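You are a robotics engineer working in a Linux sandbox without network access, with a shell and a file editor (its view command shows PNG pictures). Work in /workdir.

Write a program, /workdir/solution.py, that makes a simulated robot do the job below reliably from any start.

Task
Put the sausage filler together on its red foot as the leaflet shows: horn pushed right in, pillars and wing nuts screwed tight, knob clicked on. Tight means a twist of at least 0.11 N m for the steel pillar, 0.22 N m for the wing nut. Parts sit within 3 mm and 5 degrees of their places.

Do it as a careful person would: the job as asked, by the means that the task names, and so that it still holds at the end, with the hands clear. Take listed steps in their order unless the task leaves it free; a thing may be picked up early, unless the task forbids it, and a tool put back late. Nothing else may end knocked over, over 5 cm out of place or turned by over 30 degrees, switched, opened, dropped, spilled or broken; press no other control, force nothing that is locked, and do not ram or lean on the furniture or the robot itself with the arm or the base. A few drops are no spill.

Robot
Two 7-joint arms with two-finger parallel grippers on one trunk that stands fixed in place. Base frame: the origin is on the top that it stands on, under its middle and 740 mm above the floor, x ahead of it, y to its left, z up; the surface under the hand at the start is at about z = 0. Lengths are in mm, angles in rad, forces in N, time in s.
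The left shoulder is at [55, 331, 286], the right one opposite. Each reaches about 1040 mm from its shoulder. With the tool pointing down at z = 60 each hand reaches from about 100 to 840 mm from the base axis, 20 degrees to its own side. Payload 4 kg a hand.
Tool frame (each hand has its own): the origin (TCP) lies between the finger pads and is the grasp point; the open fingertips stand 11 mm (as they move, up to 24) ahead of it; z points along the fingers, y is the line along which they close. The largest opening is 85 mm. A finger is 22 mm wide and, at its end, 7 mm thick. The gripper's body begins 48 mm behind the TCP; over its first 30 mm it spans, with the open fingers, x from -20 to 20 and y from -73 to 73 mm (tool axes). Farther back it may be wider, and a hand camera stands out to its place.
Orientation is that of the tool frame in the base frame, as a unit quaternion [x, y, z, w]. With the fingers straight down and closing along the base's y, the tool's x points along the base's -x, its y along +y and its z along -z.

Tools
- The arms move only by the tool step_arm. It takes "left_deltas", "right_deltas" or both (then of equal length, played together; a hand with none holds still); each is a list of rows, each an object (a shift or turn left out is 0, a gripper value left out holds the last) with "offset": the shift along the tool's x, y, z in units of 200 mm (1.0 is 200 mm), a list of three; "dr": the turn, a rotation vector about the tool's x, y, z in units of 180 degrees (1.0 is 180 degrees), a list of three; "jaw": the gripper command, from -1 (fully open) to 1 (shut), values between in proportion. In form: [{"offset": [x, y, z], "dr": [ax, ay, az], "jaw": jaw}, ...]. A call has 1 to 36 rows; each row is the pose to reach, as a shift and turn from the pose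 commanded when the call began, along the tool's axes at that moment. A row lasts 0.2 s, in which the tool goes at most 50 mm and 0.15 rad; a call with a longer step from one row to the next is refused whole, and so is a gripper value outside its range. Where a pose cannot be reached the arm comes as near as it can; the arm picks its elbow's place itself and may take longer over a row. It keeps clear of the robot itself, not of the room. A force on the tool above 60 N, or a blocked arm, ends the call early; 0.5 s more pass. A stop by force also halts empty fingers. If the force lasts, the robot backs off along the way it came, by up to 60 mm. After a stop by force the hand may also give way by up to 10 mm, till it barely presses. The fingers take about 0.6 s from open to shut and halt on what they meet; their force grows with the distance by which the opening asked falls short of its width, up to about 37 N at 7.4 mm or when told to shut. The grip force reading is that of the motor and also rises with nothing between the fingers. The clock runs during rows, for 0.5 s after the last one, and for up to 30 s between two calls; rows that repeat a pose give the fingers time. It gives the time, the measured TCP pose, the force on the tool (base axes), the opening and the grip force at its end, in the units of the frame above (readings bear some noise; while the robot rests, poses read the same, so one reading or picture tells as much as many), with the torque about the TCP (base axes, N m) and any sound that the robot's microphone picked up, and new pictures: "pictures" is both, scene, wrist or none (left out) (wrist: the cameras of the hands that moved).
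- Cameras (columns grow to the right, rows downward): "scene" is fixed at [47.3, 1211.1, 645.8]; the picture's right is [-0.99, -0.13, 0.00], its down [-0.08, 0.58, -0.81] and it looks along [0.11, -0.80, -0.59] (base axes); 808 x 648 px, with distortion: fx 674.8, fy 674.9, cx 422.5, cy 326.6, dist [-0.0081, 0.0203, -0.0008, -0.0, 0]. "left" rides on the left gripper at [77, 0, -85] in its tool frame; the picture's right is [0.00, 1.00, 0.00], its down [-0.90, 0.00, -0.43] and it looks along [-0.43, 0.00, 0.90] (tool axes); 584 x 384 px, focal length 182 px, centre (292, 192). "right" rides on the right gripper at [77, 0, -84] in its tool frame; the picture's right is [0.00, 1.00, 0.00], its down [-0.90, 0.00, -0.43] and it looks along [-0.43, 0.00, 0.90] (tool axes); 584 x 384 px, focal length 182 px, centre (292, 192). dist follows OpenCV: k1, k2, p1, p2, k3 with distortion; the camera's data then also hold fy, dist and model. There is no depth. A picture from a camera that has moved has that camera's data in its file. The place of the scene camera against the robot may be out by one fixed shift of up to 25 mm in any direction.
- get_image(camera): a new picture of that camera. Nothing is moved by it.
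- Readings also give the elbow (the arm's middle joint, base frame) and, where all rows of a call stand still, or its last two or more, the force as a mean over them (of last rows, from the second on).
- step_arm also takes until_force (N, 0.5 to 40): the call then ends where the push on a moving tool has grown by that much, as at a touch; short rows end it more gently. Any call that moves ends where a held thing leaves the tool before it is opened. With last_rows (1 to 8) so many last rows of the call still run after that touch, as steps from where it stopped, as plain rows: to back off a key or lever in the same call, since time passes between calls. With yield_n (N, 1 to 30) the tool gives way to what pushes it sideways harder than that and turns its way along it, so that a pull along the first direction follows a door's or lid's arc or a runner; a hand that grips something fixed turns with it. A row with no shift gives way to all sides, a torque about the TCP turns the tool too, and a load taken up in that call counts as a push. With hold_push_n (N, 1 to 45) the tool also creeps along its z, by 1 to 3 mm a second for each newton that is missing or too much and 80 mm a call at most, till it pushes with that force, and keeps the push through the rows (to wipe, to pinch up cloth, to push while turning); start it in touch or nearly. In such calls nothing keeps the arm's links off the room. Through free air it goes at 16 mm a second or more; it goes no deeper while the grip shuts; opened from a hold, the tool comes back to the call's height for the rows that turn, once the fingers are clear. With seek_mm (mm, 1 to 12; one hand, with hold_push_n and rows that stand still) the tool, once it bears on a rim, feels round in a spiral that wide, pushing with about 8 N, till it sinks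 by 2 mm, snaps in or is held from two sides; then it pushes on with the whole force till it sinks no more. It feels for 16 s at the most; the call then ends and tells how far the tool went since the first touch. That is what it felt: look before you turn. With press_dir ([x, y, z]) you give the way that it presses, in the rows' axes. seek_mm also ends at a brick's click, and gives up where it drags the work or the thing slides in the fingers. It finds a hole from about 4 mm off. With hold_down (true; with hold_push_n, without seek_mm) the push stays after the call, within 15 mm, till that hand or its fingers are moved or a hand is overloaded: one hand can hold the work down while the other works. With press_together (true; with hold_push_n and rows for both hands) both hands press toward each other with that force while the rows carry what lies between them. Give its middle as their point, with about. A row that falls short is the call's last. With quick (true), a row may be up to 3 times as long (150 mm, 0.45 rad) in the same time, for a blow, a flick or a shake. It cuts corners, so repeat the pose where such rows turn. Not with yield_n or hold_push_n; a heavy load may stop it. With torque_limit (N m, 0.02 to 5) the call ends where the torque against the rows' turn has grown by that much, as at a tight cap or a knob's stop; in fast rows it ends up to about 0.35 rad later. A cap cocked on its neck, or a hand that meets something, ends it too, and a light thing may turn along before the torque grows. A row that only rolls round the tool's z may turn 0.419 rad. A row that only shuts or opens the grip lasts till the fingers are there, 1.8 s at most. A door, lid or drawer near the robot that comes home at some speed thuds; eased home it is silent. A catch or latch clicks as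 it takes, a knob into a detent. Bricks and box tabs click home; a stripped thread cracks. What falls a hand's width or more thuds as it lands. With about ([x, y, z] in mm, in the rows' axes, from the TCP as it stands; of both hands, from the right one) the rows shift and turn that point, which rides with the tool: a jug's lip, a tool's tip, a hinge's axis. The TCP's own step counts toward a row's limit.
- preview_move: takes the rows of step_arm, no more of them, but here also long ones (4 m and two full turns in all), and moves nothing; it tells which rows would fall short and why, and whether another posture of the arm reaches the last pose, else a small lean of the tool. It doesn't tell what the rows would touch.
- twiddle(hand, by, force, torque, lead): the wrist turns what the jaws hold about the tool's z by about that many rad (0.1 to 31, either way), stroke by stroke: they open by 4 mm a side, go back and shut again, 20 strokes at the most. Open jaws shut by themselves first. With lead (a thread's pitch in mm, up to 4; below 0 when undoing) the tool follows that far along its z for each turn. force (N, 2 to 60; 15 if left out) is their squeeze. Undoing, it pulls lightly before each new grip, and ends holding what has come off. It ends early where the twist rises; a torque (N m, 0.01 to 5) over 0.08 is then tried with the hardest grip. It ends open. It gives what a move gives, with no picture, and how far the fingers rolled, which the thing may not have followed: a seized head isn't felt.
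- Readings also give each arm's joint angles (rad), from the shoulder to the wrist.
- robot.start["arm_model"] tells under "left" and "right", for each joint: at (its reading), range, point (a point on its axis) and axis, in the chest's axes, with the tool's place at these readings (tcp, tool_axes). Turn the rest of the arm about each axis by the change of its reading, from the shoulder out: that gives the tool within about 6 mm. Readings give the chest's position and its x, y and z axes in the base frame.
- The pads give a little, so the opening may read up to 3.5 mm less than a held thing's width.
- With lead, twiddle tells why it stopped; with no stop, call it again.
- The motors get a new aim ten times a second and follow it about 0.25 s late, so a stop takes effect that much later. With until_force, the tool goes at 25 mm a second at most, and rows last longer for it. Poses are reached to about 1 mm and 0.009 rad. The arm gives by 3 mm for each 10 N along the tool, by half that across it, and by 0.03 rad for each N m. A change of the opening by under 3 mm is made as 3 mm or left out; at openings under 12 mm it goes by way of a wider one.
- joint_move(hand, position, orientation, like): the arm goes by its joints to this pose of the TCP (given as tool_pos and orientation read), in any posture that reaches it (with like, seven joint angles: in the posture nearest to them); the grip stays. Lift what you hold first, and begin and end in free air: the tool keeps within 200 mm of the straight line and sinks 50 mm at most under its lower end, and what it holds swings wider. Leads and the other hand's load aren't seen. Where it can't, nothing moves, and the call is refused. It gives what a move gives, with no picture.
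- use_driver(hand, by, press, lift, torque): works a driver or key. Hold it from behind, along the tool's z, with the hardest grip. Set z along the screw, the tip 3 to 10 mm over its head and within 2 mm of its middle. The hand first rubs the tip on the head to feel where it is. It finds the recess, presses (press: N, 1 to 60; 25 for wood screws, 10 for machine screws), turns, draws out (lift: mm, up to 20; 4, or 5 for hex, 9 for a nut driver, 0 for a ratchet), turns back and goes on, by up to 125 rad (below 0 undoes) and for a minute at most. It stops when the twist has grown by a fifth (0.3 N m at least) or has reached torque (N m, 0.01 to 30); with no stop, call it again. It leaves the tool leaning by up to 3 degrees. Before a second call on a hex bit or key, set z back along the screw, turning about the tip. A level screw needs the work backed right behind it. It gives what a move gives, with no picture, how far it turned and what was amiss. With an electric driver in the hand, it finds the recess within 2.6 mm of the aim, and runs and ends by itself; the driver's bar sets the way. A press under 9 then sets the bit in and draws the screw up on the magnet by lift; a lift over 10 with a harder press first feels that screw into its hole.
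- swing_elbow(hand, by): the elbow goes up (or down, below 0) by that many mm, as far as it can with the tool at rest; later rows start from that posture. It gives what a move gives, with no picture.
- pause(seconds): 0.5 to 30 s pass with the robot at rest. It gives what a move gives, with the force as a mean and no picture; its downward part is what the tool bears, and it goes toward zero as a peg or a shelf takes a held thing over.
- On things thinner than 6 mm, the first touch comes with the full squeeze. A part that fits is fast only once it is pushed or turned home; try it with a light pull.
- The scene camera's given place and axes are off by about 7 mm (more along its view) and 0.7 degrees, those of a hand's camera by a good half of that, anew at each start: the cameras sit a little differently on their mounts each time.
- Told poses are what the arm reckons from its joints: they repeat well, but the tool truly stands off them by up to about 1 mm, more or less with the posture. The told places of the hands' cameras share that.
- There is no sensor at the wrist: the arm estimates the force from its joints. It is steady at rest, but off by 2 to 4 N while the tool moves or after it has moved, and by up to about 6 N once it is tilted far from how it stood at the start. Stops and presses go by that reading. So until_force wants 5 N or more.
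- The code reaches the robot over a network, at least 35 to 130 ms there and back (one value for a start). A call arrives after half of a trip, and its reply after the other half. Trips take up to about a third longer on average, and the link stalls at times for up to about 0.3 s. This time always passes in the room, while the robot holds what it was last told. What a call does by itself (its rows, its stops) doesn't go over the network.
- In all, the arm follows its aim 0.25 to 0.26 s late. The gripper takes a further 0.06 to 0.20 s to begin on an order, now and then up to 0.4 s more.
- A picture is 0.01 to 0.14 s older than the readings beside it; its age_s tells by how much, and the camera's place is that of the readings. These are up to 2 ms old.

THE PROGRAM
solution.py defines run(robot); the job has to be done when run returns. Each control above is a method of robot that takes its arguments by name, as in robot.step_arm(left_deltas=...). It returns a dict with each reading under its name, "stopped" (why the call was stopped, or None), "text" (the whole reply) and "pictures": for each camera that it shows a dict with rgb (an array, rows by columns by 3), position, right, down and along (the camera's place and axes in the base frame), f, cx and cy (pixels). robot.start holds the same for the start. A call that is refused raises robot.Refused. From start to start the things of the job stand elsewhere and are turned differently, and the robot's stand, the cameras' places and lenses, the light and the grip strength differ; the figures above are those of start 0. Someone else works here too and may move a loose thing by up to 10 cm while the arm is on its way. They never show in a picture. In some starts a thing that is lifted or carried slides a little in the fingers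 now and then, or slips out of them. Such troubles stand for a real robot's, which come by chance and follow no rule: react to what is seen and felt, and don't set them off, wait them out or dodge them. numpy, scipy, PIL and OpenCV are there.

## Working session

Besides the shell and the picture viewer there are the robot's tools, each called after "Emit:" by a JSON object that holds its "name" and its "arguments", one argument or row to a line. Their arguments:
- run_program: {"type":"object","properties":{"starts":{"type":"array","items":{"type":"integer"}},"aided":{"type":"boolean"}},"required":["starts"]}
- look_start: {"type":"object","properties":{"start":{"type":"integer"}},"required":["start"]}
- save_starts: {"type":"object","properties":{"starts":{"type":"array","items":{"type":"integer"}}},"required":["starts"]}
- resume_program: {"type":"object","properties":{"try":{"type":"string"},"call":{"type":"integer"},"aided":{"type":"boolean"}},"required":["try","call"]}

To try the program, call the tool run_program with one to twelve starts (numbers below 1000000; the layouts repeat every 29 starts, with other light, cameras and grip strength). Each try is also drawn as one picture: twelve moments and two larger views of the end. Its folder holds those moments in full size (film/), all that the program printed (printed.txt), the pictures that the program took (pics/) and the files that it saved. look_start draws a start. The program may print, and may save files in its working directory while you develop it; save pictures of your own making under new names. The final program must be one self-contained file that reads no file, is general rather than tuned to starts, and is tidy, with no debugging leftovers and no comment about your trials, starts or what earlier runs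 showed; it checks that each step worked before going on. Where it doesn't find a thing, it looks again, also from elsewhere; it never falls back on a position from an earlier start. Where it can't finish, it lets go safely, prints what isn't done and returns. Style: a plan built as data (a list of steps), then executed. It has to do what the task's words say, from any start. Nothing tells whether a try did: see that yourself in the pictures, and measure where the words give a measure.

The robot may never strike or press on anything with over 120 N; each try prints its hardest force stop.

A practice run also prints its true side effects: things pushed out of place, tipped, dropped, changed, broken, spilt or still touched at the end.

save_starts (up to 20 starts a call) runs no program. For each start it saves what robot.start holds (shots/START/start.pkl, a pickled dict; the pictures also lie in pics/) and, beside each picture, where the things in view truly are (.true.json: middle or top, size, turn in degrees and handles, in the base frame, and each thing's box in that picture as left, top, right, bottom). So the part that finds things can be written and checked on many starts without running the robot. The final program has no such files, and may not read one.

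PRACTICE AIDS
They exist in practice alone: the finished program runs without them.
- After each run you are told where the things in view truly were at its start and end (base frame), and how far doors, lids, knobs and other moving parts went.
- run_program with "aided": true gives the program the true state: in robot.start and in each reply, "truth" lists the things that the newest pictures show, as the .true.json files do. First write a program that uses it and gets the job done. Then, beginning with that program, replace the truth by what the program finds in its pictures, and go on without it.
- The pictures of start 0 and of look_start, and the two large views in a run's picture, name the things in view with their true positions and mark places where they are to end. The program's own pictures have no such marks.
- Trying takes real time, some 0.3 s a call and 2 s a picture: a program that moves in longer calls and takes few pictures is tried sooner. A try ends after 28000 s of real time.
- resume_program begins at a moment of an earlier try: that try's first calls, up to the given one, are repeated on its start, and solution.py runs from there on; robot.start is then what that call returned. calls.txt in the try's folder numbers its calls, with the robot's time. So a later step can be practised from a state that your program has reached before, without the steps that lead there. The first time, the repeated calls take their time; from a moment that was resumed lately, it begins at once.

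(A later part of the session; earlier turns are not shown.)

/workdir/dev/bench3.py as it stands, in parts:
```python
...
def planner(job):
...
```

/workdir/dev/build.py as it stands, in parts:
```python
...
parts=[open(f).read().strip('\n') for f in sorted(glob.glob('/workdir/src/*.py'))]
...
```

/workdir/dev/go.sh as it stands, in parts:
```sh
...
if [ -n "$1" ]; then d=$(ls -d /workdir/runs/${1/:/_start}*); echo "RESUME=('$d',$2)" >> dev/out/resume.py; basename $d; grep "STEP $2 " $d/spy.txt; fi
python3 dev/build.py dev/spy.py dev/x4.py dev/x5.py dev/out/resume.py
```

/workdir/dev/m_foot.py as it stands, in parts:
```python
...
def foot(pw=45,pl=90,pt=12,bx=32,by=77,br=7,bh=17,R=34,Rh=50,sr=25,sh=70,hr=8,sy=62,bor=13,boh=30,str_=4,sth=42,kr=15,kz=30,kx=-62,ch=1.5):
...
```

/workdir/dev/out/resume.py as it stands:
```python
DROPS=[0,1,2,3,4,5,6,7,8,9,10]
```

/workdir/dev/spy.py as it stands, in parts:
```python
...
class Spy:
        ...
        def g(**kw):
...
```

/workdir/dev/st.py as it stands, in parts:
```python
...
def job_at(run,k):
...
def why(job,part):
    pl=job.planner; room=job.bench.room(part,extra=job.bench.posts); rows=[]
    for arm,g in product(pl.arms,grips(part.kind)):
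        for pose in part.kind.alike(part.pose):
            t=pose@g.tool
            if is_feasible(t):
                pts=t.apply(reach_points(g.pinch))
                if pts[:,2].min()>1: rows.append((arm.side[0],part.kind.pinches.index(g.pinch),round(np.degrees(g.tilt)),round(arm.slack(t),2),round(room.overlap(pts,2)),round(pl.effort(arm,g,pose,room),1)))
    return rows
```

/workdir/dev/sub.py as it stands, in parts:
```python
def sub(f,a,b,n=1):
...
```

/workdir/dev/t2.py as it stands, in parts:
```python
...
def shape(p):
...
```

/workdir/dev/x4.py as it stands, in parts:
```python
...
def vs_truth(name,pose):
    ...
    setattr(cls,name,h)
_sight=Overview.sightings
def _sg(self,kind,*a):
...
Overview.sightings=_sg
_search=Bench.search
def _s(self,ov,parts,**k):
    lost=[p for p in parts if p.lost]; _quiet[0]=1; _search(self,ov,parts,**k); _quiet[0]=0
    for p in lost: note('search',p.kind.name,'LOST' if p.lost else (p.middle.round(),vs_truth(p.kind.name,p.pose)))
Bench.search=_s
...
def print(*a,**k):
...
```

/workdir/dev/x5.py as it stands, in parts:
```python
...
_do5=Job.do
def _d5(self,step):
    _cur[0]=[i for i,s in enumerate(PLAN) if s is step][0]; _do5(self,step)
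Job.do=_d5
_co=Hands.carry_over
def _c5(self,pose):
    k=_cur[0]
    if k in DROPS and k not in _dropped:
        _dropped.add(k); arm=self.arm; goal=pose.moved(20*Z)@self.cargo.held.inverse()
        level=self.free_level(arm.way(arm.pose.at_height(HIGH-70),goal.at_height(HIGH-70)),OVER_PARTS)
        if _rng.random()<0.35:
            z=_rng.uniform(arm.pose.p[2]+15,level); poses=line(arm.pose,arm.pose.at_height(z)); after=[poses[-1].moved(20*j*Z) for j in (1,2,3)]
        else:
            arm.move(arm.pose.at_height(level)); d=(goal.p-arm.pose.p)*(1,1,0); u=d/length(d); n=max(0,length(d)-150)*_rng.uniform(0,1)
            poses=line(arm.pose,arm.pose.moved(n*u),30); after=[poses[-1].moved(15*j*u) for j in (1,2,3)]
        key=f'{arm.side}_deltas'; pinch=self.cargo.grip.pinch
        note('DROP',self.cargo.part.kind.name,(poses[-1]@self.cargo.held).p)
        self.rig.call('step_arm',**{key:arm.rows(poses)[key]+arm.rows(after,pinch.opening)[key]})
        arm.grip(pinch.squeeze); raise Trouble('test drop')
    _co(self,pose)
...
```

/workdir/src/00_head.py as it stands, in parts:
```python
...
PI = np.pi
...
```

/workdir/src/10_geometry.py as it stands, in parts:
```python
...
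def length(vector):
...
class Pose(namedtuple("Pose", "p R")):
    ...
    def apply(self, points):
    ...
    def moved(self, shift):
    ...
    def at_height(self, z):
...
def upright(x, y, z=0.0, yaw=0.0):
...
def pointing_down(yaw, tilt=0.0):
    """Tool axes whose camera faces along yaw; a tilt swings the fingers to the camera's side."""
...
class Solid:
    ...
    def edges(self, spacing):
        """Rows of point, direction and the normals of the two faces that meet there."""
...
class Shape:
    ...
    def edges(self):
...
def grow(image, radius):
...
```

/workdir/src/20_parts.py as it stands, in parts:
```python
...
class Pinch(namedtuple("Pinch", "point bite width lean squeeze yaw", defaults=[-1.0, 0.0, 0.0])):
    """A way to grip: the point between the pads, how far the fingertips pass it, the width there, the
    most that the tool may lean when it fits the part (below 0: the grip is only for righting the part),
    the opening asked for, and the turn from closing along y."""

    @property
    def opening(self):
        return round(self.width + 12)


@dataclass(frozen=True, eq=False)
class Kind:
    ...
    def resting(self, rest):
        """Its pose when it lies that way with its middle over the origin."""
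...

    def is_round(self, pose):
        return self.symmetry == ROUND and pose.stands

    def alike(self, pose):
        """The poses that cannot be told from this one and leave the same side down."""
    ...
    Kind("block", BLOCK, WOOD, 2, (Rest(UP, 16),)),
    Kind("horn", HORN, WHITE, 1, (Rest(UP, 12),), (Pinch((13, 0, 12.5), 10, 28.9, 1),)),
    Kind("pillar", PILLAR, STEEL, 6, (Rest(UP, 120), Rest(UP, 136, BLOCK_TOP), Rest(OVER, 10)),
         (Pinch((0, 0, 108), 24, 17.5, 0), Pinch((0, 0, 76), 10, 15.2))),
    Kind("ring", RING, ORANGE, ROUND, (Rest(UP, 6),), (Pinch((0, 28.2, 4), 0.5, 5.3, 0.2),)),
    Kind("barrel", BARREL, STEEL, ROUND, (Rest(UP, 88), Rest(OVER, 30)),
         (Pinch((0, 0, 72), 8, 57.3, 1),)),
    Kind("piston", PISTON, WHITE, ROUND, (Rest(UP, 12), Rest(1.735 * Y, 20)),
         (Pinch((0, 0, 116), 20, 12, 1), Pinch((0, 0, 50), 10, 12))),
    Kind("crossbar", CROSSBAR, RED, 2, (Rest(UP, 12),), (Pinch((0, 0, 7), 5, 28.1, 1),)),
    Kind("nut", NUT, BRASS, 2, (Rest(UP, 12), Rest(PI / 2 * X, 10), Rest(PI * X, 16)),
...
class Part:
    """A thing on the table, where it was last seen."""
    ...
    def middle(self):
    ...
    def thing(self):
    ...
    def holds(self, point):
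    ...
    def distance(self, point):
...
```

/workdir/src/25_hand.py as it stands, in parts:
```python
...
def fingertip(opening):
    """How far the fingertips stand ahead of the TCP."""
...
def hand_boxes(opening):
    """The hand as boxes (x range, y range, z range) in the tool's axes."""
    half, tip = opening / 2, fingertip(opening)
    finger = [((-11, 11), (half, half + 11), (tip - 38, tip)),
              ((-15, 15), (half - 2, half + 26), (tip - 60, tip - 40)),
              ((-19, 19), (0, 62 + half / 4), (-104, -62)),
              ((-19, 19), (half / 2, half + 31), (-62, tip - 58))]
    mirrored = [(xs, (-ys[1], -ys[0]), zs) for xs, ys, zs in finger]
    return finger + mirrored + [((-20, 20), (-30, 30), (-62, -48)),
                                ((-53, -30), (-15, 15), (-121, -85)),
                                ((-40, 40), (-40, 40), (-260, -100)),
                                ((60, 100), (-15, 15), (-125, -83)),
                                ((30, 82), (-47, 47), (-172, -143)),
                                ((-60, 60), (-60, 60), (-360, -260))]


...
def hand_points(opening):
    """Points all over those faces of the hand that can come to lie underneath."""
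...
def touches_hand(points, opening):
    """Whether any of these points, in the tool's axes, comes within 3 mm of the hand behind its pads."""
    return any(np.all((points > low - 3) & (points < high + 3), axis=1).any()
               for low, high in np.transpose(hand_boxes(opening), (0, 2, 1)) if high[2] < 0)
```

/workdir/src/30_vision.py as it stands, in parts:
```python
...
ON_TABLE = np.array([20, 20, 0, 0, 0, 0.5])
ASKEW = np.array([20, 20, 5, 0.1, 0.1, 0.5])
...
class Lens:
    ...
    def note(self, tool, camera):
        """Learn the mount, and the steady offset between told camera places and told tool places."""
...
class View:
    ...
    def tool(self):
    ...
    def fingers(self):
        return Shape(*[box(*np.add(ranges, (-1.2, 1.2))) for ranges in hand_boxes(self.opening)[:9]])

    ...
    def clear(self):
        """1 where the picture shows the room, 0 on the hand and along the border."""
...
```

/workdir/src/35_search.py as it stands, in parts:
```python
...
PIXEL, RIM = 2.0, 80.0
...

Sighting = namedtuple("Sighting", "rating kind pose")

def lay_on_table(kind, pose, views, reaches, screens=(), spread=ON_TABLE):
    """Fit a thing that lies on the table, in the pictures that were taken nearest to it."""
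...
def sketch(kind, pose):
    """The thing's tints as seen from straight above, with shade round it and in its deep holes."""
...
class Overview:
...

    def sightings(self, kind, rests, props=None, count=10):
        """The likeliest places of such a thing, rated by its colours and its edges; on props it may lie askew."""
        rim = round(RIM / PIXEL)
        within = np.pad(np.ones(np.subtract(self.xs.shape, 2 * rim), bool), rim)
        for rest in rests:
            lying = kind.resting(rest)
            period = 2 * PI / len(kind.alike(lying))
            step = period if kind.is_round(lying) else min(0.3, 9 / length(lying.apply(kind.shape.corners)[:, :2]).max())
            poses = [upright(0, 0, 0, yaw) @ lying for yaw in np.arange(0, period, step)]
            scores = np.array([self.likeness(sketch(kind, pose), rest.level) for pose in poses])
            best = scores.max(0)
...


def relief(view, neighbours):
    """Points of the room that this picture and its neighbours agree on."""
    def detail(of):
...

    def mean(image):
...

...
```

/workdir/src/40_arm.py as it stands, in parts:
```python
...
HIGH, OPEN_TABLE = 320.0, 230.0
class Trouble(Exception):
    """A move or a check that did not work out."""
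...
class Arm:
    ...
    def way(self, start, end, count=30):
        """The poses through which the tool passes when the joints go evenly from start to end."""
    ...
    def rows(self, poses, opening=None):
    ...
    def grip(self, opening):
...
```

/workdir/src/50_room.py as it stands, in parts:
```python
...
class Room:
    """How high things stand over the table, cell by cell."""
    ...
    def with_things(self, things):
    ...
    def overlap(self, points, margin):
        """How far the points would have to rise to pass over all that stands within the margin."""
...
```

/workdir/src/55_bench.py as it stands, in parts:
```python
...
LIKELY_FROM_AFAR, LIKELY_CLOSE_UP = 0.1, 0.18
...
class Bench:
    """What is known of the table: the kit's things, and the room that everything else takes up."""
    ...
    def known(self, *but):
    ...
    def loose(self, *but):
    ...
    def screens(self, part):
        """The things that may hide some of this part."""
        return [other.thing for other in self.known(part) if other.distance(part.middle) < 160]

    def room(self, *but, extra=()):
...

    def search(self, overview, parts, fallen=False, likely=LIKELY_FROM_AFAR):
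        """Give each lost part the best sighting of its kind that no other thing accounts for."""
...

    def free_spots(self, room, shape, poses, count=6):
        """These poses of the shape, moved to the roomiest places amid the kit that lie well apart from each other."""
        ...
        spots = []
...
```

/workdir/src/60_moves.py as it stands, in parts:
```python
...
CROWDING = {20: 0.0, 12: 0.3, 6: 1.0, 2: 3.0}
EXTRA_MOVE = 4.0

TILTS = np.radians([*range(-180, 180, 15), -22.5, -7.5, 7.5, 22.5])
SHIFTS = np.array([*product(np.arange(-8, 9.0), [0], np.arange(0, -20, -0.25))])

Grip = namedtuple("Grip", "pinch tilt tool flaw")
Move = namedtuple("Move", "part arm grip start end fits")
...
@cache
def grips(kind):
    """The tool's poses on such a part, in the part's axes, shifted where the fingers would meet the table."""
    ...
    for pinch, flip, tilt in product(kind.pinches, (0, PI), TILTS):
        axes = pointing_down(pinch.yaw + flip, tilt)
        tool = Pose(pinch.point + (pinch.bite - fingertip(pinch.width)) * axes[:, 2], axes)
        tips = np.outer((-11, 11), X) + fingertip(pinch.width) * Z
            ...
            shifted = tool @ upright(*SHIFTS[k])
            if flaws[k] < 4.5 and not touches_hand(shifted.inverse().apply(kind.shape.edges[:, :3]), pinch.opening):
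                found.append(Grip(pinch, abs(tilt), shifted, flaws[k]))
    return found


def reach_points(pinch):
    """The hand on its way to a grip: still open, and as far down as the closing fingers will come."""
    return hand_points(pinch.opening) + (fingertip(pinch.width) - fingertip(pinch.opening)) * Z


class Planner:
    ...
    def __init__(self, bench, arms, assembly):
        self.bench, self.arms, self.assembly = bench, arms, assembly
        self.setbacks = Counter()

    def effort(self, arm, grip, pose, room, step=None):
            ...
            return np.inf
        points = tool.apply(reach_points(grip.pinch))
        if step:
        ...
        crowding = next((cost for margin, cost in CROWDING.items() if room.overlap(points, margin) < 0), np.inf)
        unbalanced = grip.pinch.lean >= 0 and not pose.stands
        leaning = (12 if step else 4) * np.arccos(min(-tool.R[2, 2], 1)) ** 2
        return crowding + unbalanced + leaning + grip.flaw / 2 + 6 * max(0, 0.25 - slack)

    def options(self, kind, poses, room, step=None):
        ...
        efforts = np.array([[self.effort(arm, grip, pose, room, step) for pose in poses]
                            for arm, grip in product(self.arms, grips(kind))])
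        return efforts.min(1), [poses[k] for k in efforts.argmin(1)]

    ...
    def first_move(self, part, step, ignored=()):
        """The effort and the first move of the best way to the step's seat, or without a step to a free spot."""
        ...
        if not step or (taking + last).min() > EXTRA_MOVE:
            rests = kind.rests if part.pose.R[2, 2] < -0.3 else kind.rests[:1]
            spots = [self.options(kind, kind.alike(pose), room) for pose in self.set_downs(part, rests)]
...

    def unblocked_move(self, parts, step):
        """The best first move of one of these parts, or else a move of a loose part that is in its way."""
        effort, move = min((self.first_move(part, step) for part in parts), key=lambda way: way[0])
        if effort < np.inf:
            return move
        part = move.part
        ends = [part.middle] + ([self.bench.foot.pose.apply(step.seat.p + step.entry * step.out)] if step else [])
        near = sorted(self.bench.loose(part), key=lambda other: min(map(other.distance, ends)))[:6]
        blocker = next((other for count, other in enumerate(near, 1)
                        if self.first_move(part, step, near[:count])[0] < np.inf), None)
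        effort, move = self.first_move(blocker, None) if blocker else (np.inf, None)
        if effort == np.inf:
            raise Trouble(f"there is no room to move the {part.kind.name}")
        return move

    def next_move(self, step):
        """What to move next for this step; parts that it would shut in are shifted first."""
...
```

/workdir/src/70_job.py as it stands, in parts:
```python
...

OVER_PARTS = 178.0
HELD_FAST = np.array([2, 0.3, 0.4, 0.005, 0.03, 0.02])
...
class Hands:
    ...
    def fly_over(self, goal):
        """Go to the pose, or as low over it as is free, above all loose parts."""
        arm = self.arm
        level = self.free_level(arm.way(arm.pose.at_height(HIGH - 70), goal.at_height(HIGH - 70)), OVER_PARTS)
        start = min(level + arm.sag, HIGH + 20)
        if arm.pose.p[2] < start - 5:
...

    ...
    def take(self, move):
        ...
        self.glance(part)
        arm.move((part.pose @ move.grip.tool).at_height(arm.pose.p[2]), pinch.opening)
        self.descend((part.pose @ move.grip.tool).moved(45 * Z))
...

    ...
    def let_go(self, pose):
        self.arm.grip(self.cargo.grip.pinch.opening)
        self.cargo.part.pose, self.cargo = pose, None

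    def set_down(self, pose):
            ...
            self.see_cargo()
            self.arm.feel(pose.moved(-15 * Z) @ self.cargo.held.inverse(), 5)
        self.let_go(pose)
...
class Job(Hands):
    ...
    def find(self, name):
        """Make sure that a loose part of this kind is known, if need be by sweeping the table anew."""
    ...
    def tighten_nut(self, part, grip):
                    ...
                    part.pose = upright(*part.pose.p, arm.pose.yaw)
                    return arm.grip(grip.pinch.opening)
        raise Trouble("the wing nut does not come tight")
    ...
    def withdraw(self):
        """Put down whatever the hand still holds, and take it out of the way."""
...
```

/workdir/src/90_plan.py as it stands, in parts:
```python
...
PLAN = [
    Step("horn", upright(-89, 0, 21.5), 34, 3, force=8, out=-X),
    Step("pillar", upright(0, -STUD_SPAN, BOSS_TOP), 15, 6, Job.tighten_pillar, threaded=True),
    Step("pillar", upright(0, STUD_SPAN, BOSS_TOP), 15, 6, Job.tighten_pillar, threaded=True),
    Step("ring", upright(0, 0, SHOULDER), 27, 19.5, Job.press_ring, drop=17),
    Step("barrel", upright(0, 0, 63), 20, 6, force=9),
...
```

View /workdir/dev/out/a.png

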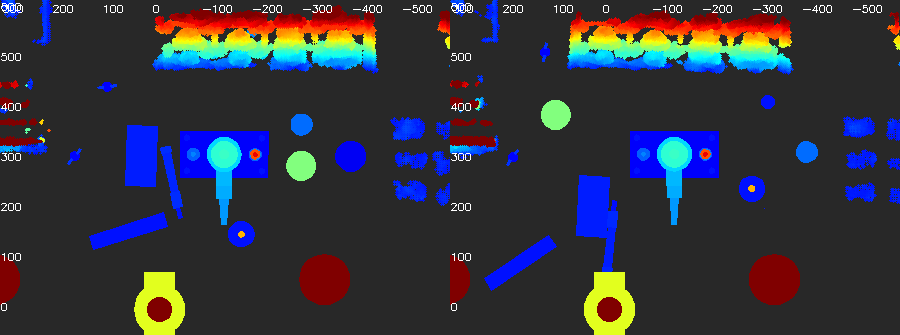

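```bash
cd /workdir/dev; cat > p.py <<'EOF'
from sub import sub
# pinches
sub('src/20_parts.py','''    @property
    def opening(self):
        return round(self.width + 12)

''','')
sub('src/20_parts.py','''and the turn from closing along y."""

''','''and the turn from closing along y."""
''')
sub('src/20_parts.py','(Pinch((13, 0, 12.5), 10, 28.9, 1),)','(Pinch((13, 0, 12.5), 10, 28.9, 1), Pinch((-22, 0, 12.5), 6, 15))')
sub('src/20_parts.py','Pinch((0, 0, 76), 10, 15.2))','Pinch((0, 0, 76), 6, 15.2), Pinch((0, 0, 34), 6, 15.2))')
sub('src/20_parts.py','(Pinch((0, 0, 72), 8, 57.3, 1),)','(Pinch((0, 0, 72), 8, 57.3, 1), Pinch((0, 0, 30), 8, 57.3))')
sub('src/20_parts.py','(Pinch((0, 0, 7), 5, 28.1, 1),)','(Pinch((0, 0, 7), 5, 28.1, 1), Pinch((40, 0, 7), 5, 28.1))')
sub('src/25_hand.py','''    finger = [((-11, 11), (half, half + 11), (tip - 38, tip)),
''','''    finger = [((-11, 11), (half, half + 8), (tip - 16, tip)),
              ((-11, 11), (half, half + 11), (tip - 38, tip - 16)),
''')
sub('src/25_hand.py','''               for low, high in np.transpose(hand_boxes(opening), (0, 2, 1)) if high[2] < 0)''','''               for low, high in np.transpose(hand_boxes(opening), (0, 2, 1)) if high[0] > 11)''')
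sub('src/30_vision.py','hand_boxes(self.opening)[:9]','hand_boxes(self.opening)[:11]')
sub('src/60_moves.py','"pinch tilt tool flaw")','"pinch tilt tool opening flaw")')
sub('src/60_moves.py','def grips(kind):','def grips(kind, play):')
sub('src/60_moves.py','''        axes = pointing_down(pinch.yaw + flip, tilt)
''','''        axes, opening = pointing_down(pinch.yaw + flip, tilt), round(pinch.width + play)
''')
sub('src/60_moves.py','''[:, :3]), pinch.opening):
                found.append(Grip(pinch, abs(tilt), shifted, flaws[k]))''','''[:, :3]), opening):
                found.append(Grip(pinch, abs(tilt), shifted, opening, flaws[k] + 4 * (pinch.lean < 0 == shifted.R[2, 2] + 2)))''')
sub('src/60_moves.py','flaws[k] + 4 * (pinch.lean < 0 == shifted.R[2, 2] + 2)','flaws[k]')
sub('src/60_moves.py','def reach_points(pinch):','def reach_points(grip):')
sub('src/60_moves.py','hand_points(pinch.opening) + (fingertip(pinch.width) - fingertip(pinch.opening)) * Z','hand_points(grip.opening) + (fingertip(grip.pinch.width) - fingertip(grip.opening)) * Z')
sub('src/60_moves.py','reach_points(grip.pinch)','reach_points(grip)')
sub('src/60_moves.py','grips(kind))','grips(kind, self.play))',0)
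sub('src/60_moves.py','self.setbacks = Counter()','self.setbacks, self.play = Counter(), PLAYS[0]')
sub('src/60_moves.py','EXTRA_MOVE = 4.0\n','EXTRA_MOVE = 4.0\nPLAYS = (12, 6)  # how much wider than the part the fingers open\n')
sub('src/60_moves.py','''        unbalanced = grip.pinch.lean >= 0 and not pose.stands
''','''        unbalanced = abs((tool.apply(fingertip(grip.pinch.width) * Z) - pose.apply(kind.shape.middle))[:2]).max() / 40
''')
sub('src/60_moves.py','''        unbalanced = abs((tool.apply(fingertip(grip.pinch.width) * Z) - pose.apply(kind.shape.middle))[:2]).max() / 40
''','''        unbalanced = length((pose.R @ grip.lever)[:2]) / 40
''')
sub('src/60_moves.py','"pinch tilt tool opening flaw")','"pinch tilt tool opening lever flaw")')
sub('src/60_moves.py','shifted, opening, flaws[k]))','shifted, opening, kind.shape.middle - pinch.point, flaws[k]))')
sub('src/60_moves.py','rests = kind.rests if part.pose.R[2, 2] < -0.3 else kind.rests[:1]','rests = kind.rests[:1] if part.pose.R[2, 2] > 0.8 else kind.rests')
sub('src/60_moves.py','''    def unblocked_move(self, parts, step):
        """The best first move of one of these parts, or else a move of a loose part that is in its way."""
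        effort, move = min((self.first_move(part, step) for part in parts), key=lambda way: way[0])
        if effort < np.inf:
            return move
        part = move.part
        ends = [part.middle] + ([self.bench.foot.pose.apply(step.seat.p + step.entry * step.out)] if step else [])
        near = sorted(self.bench.loose(part), key=lambda other: min(map(other.distance, ends)))[:6]
        blocker = next((other for count, other in enumerate(near, 1)
                        if self.first_move(part, step, near[:count])[0] < np.inf), None)
        effort, move = self.first_move(blocker, None) if blocker else (np.inf, None)
        if effort == np.inf:
            raise Trouble(f"there is no room to move the {part.kind.name}")
        return move
''','''    def clearing_move(self, part, step):
        """The effort and the move that take the nearest loose part that is in this one's way to a free spot."""
        ends = [part.middle] + ([self.bench.foot.pose.apply(step.seat.p + step.entry * step.out)] if step else [])
        near = sorted(self.bench.loose(part), key=lambda other: min(map(other.distance, ends)))[:6]
        for count, other in enumerate(near, 1):
            if self.first_move(part, step, near[:count])[0] < np.inf:
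                return self.first_move(other, None)
        return np.inf, None

    def unblocked_move(self, parts, step):
        """The best first move of one of these parts, or else one that clears its way."""
        for self.play, choose in product(PLAYS, (self.first_move, self.clearing_move)):
            effort, move = min((choose(part, step) for part in parts), key=lambda way: way[0])
            if effort < np.inf:
                return move
        raise Trouble(f"there is no room to move the {parts[0].kind.name}")
''')
sub('src/70_job.py','at_height(arm.pose.p[2]), pinch.opening)','at_height(arm.pose.p[2]), move.grip.opening)')
sub('src/70_job.py','self.cargo.grip.pinch.opening','self.cargo.grip.opening')
sub('src/70_job.py','arm.grip(grip.pinch.opening)','arm.grip(grip.opening)')
sub('src/70_job.py','pose.moved(-15 * Z)','pose.moved(-30 * Z)')
sub('src/70_job.py','''        """Go to the pose, or as low over it as is free, above all loose parts."""''','''        """Go to the pose, or as low over it as is free: with a part low, with an empty hand above all loose parts."""''')
sub('src/70_job.py','''goal.at_height(HIGH - 70)), OVER_PARTS)''','''goal.at_height(HIGH - 70)),
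                                OVER_TABLE if self.cargo else OVER_PARTS)''')
sub('src/70_job.py','OVER_PARTS = 178.0','OVER_TABLE, OVER_PARTS = 55.0, 178.0')

# search
a=open('/workdir/src/35_search.py').read()
i,j=a.index('    def sightings('),a.index('def relief')
a=a[:i]+'''    def sightings(self, kind, rests, count=10):
        """The places where the colours speak most for such a thing."""
        rim = round(RIM / PIXEL)
        within = np.pad(np.ones(np.subtract(self.xs.shape, 2 * rim), bool), rim)
        for rest in rests:
            lying = kind.resting(rest)
            period = 2 * PI / len(kind.alike(lying))
            step = period if kind.is_round(lying) else min(0.3, 9 / length(lying.apply(kind.shape.corners)[:, :2]).max())
            poses = [upright(0, 0, 0, yaw) @ lying for yaw in np.arange(0, period, step)]
            scores = np.array([self.likeness(sketch(kind, pose), rest.level) for pose in poses])
            best = scores.max(0)
            peaks = zip(*np.nonzero((best == grow(best, 3)) & (best > 0.1) & within))
            for peak in sorted(peaks, key=lambda peak: -best[peak])[:count]:
                pose = poses[scores[:, *peak].argmax()].moved([self.xs[peak], self.ys[peak], 0])
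                yield Sighting(best[peak], Part(kind, pose))


'''+a[j:]
a=a.replace('"rating kind pose"','"rating part"')
open('/workdir/src/35_search.py','w').write(a)
a=open('/workdir/src/55_bench.py').read()
i,j=a.index('    def search('),a.index('    def free_spots')
a=a[:i]+'''    def examine(self, sighting, views, fallen):
        """Rate a sighting by its edges too. A fallen part may rest askew on the kit's other things."""
        likeness, part = sighting
        kind, screens = part.kind, self.screens(part)
        if self.others.overlap(part.middle[None], 0) > 30:
            return Sighting(0, part)
        laid = lay_on_table(kind, part.pose, views, (3, 2, 1.5), screens)
        if fallen and likeness > 0.25:
            props = Room().with_things(screens)
            propped = props.overlap(laid.pose.apply(kind.shape.edges[:, :3]), 2) > 2
            guesses = [part.pose.moved(part.pose.R[:, 2] * along + lift * Z)
                       for along in ((0,) if part.pose.stands else (-16, -8, 0, 8, 16)) for lift in (0, 10)[:1 + propped]]
            fits = [lay_on_table(kind, guess, views, (4, 3, 2, 1.5), screens, ASKEW if propped else ON_TABLE) for guess in guesses]
            laid = max([laid._replace(support=laid.support + 0.03), *fits], key=lambda found: found.support)
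        return Sighting(likeness * laid.support, Part(kind, kind.settled(laid.pose)))

    def search(self, overview, parts, fallen=False, likely=LIKELY_FROM_AFAR):
        """Give each lost part the best sighting of its kind that no other thing accounts for."""
        kinds = {part.kind: None for part in parts if part.lost}
        sightings = [self.examine(sighting, overview.views, fallen) for kind in kinds for sighting in
                     overview.sightings(kind, [rest for rest in kind.rests if fallen or not rest.tilt.any()])]
        for rating, found in sorted(sightings, key=lambda sighting: -sighting.rating):
            seeker = next((part for part in parts if part.lost and part.kind is found.kind), None)
            if seeker and rating > likely and not any(
                    other.holds(found.middle) or found.holds(other.middle) for other in self.known()):
                seeker.pose, seeker.lost = found.pose, False

'''+a[j:]
a=a.replace('''        return [other.thing for other in self.known(part) if other.distance(part.middle) < 160]
''','''        things = [other.thing for other in self.known(part)] + self.posts
        return [(shape, pose) for shape, pose in things if part.distance(pose.apply(shape.middle)) < 180]
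''')
open('/workdir/src/55_bench.py','w').write(a)
sub('src/20_parts.py','''    def is_round(self, pose):''','''    def settled(self, pose):
        """The pose out of the table, and rolled so that its y is level where that makes no difference."""
        if self.symmetry > 2 and not pose.stands:
            pose = pose @ upright(0, 0, 0, np.arctan2(-pose.R[2, 1], -pose.R[2, 0]))
        return pose.moved(max(0, -pose.apply(self.shape.corners)[:, 2].min()) * Z)

    def is_round(self, pose):''')
a=open('/workdir/dev/x4.py').read()
i,j=a.index('_sight=Overview'),a.index('_search=Bench')
a=a[:i]+'''_ex=Bench.examine; _S=[]
def _e(self,sg,*a):
    r=_ex(self,sg,*a); _S.append((r.part.kind.name,round(float(r.rating),2),round(float(sg.rating),2),*r.part.middle.round().astype(int).tolist())); return r
Bench.examine=_e
'''+a[j:]
a=a.replace("    for p in lost: note('search'","    for n in {s[0] for s in _S}: note('sightings',n,sorted([s[1:] for s in _S if s[0]==n])[::-1][:4])\n    _S.clear()\n    for p in lost: note('search'")
open('/workdir/dev/x4.py','w').write(a)
sub('dev/st.py','grips(part.kind))','grips(part.kind,pl.play))'); sub('dev/st.py','reach_points(g.pinch)','reach_points(g)')
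sub('dev/x5.py','arm.rows(after,pinch.opening)','arm.rows(after,pinch.width+12)')
sub('dev/x5.py','goal.at_height(HIGH-70)),OVER_PARTS)','goal.at_height(HIGH-70)),OVER_TABLE)')
sub('dev/x5.py','''[0]; _do5(self,step)
''','''[0]
    try: _do5(self,step)
    except Trouble as e:
        if not DROPS: raise
        print('FAILED',e); _nofit.append(1); self.withdraw()
''')
sub('dev/x5.py','_co=Hands','''_nofit=[]
_cy=Job.carry_out
def _cy5(self,step):
    if _nofit and _cur[0] in _dropped:
        self.find(step.kind); m=self.planner.next_move(step)
        if m.fits: note('NOFIT ok',vs_truth(step.kind,m.part.pose)); m.part.fitted=True; return True
    return _cy(self,step)
Job.carry_out=_cy5
if DROPS: PLAN[7:9]=[s._replace(secure=None) for s in PLAN[7:9]]
_co=Hands''')
sub('dev/go.sh','dev/x5.py dev/out/resume.py','dev/out/resume.py dev/x5.py')
EOF
python3 p.py; sed -n 1,30p ../src/20_parts.py >/dev/null; python3 - <<'EOF'
from st import *
import time
for run in ('44:71',):
    job=job_at(run,2); t=time.time()
    for _ in range(4):
        m=job.planner.next_move(PLAN[2]); print(m.part.kind.name,m.arm.side,m.part.kind.pinches.index(m.grip.pinch),np.degrees(m.grip.tilt),m.grip.opening,m.end.p,m.end.R[:,2],m.fits,time.time()-t); m.part.pose=m.end
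        if m.fits: break
EOF
grep -n "calls\|get_image" ../runs/044_start72/spy.txt | sed -n 1,200p | awk '{print $1}' | tail -50 | tr '\n' ' '
```

```text
pillar left 0 90.0 30 [420.   -17.23   9.9 ] [-0. -1.  0.] False 5.958545446395874
pillar right 1 45.0 27 [380.   140.57   0.  ] [0. 0. 1.] False 10.895822525024414
pillar left 0 0.0 30 [310.43 -67.43  30.  ] [0. 0. 1.] True 12.052133798599243
132:100 151:110 153:112 155:114 157:116 164:118 170:122 183:129 199:138 207:143 221:151 236:159 243:162 251:166 271:176 273:178 275:180 277:182 290:185 296:189 310:197 333:210 344:214 346:216 348:218 350:220 362:223 364:225 366:227 368:229 380:232 382:234 384:236 386:238 398:241 400:243 402:245 404:247 416:250 418:252 420:254 422:256 434:259 436:261 438:263 440:265 452:268 454:270 456:272 458:274 
```

```bash
cd /workdir && wc -l src/*.py && ls dev runs | head -120
```

```text
   17 src/00_head.py
  178 src/10_geometry.py
  126 src/20_parts.py
   38 src/25_hand.py
  160 src/30_vision.py
  112 src/35_search.py
  146 src/40_arm.py
   43 src/50_room.py
   86 src/55_bench.py
  151 src/60_moves.py
  397 src/70_job.py
   39 src/90_plan.py
 1493 total
dev:
bench1.py
bench2.py
bench3.py
build.py
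data.py
det.py
det2.py
detrep.py
e1.py
explore_lib.py
geo.py
go.sh
lib.py
log.py
m.py
m_foot.py
m_parts.py
out
p.py
rv.py
sag.py
sheet.py
spy.py
st.py
ster.py
sub.py
t.py
t2.py
t3.py
vis.py
x1.py
x2.py
x3.py
x4.py
x5.py
xlib.py

runs:
002_start1
004_start7
005_start21
006_start21
007_start21
008_start0
009_start21
010_start21
011_start21
012_start21
013_start21
014_start6
015_start6
016_start35
017_start35
018_start35
019_start35
020_start35
021_start35
022_start35
023_start35
024_start35
025_start35
026_start35
027_start35
028_start35
029_start35
030_start29
030_start30
031_start31
031_start32
031_start33
031_start34
031_start36
031_start37
031_start38
031_start39
031_start40
031_start41
031_start42
031_start64
032_start34
032_start54
033_start43
033_start54
034_start44
034_start45
034_start46
034_start47
034_start48
034_start49
034_start50
034_start51
034_start52
034_start53
034_start55
034_start56
035_start44
036_start47
037_start47
038_start47
039_start47
040_start47
041_start58
041_start59
041_start79
042_start59
042_start69
042_start79
043_start59
043_start69
043_start79
044_start71
044_start72
```

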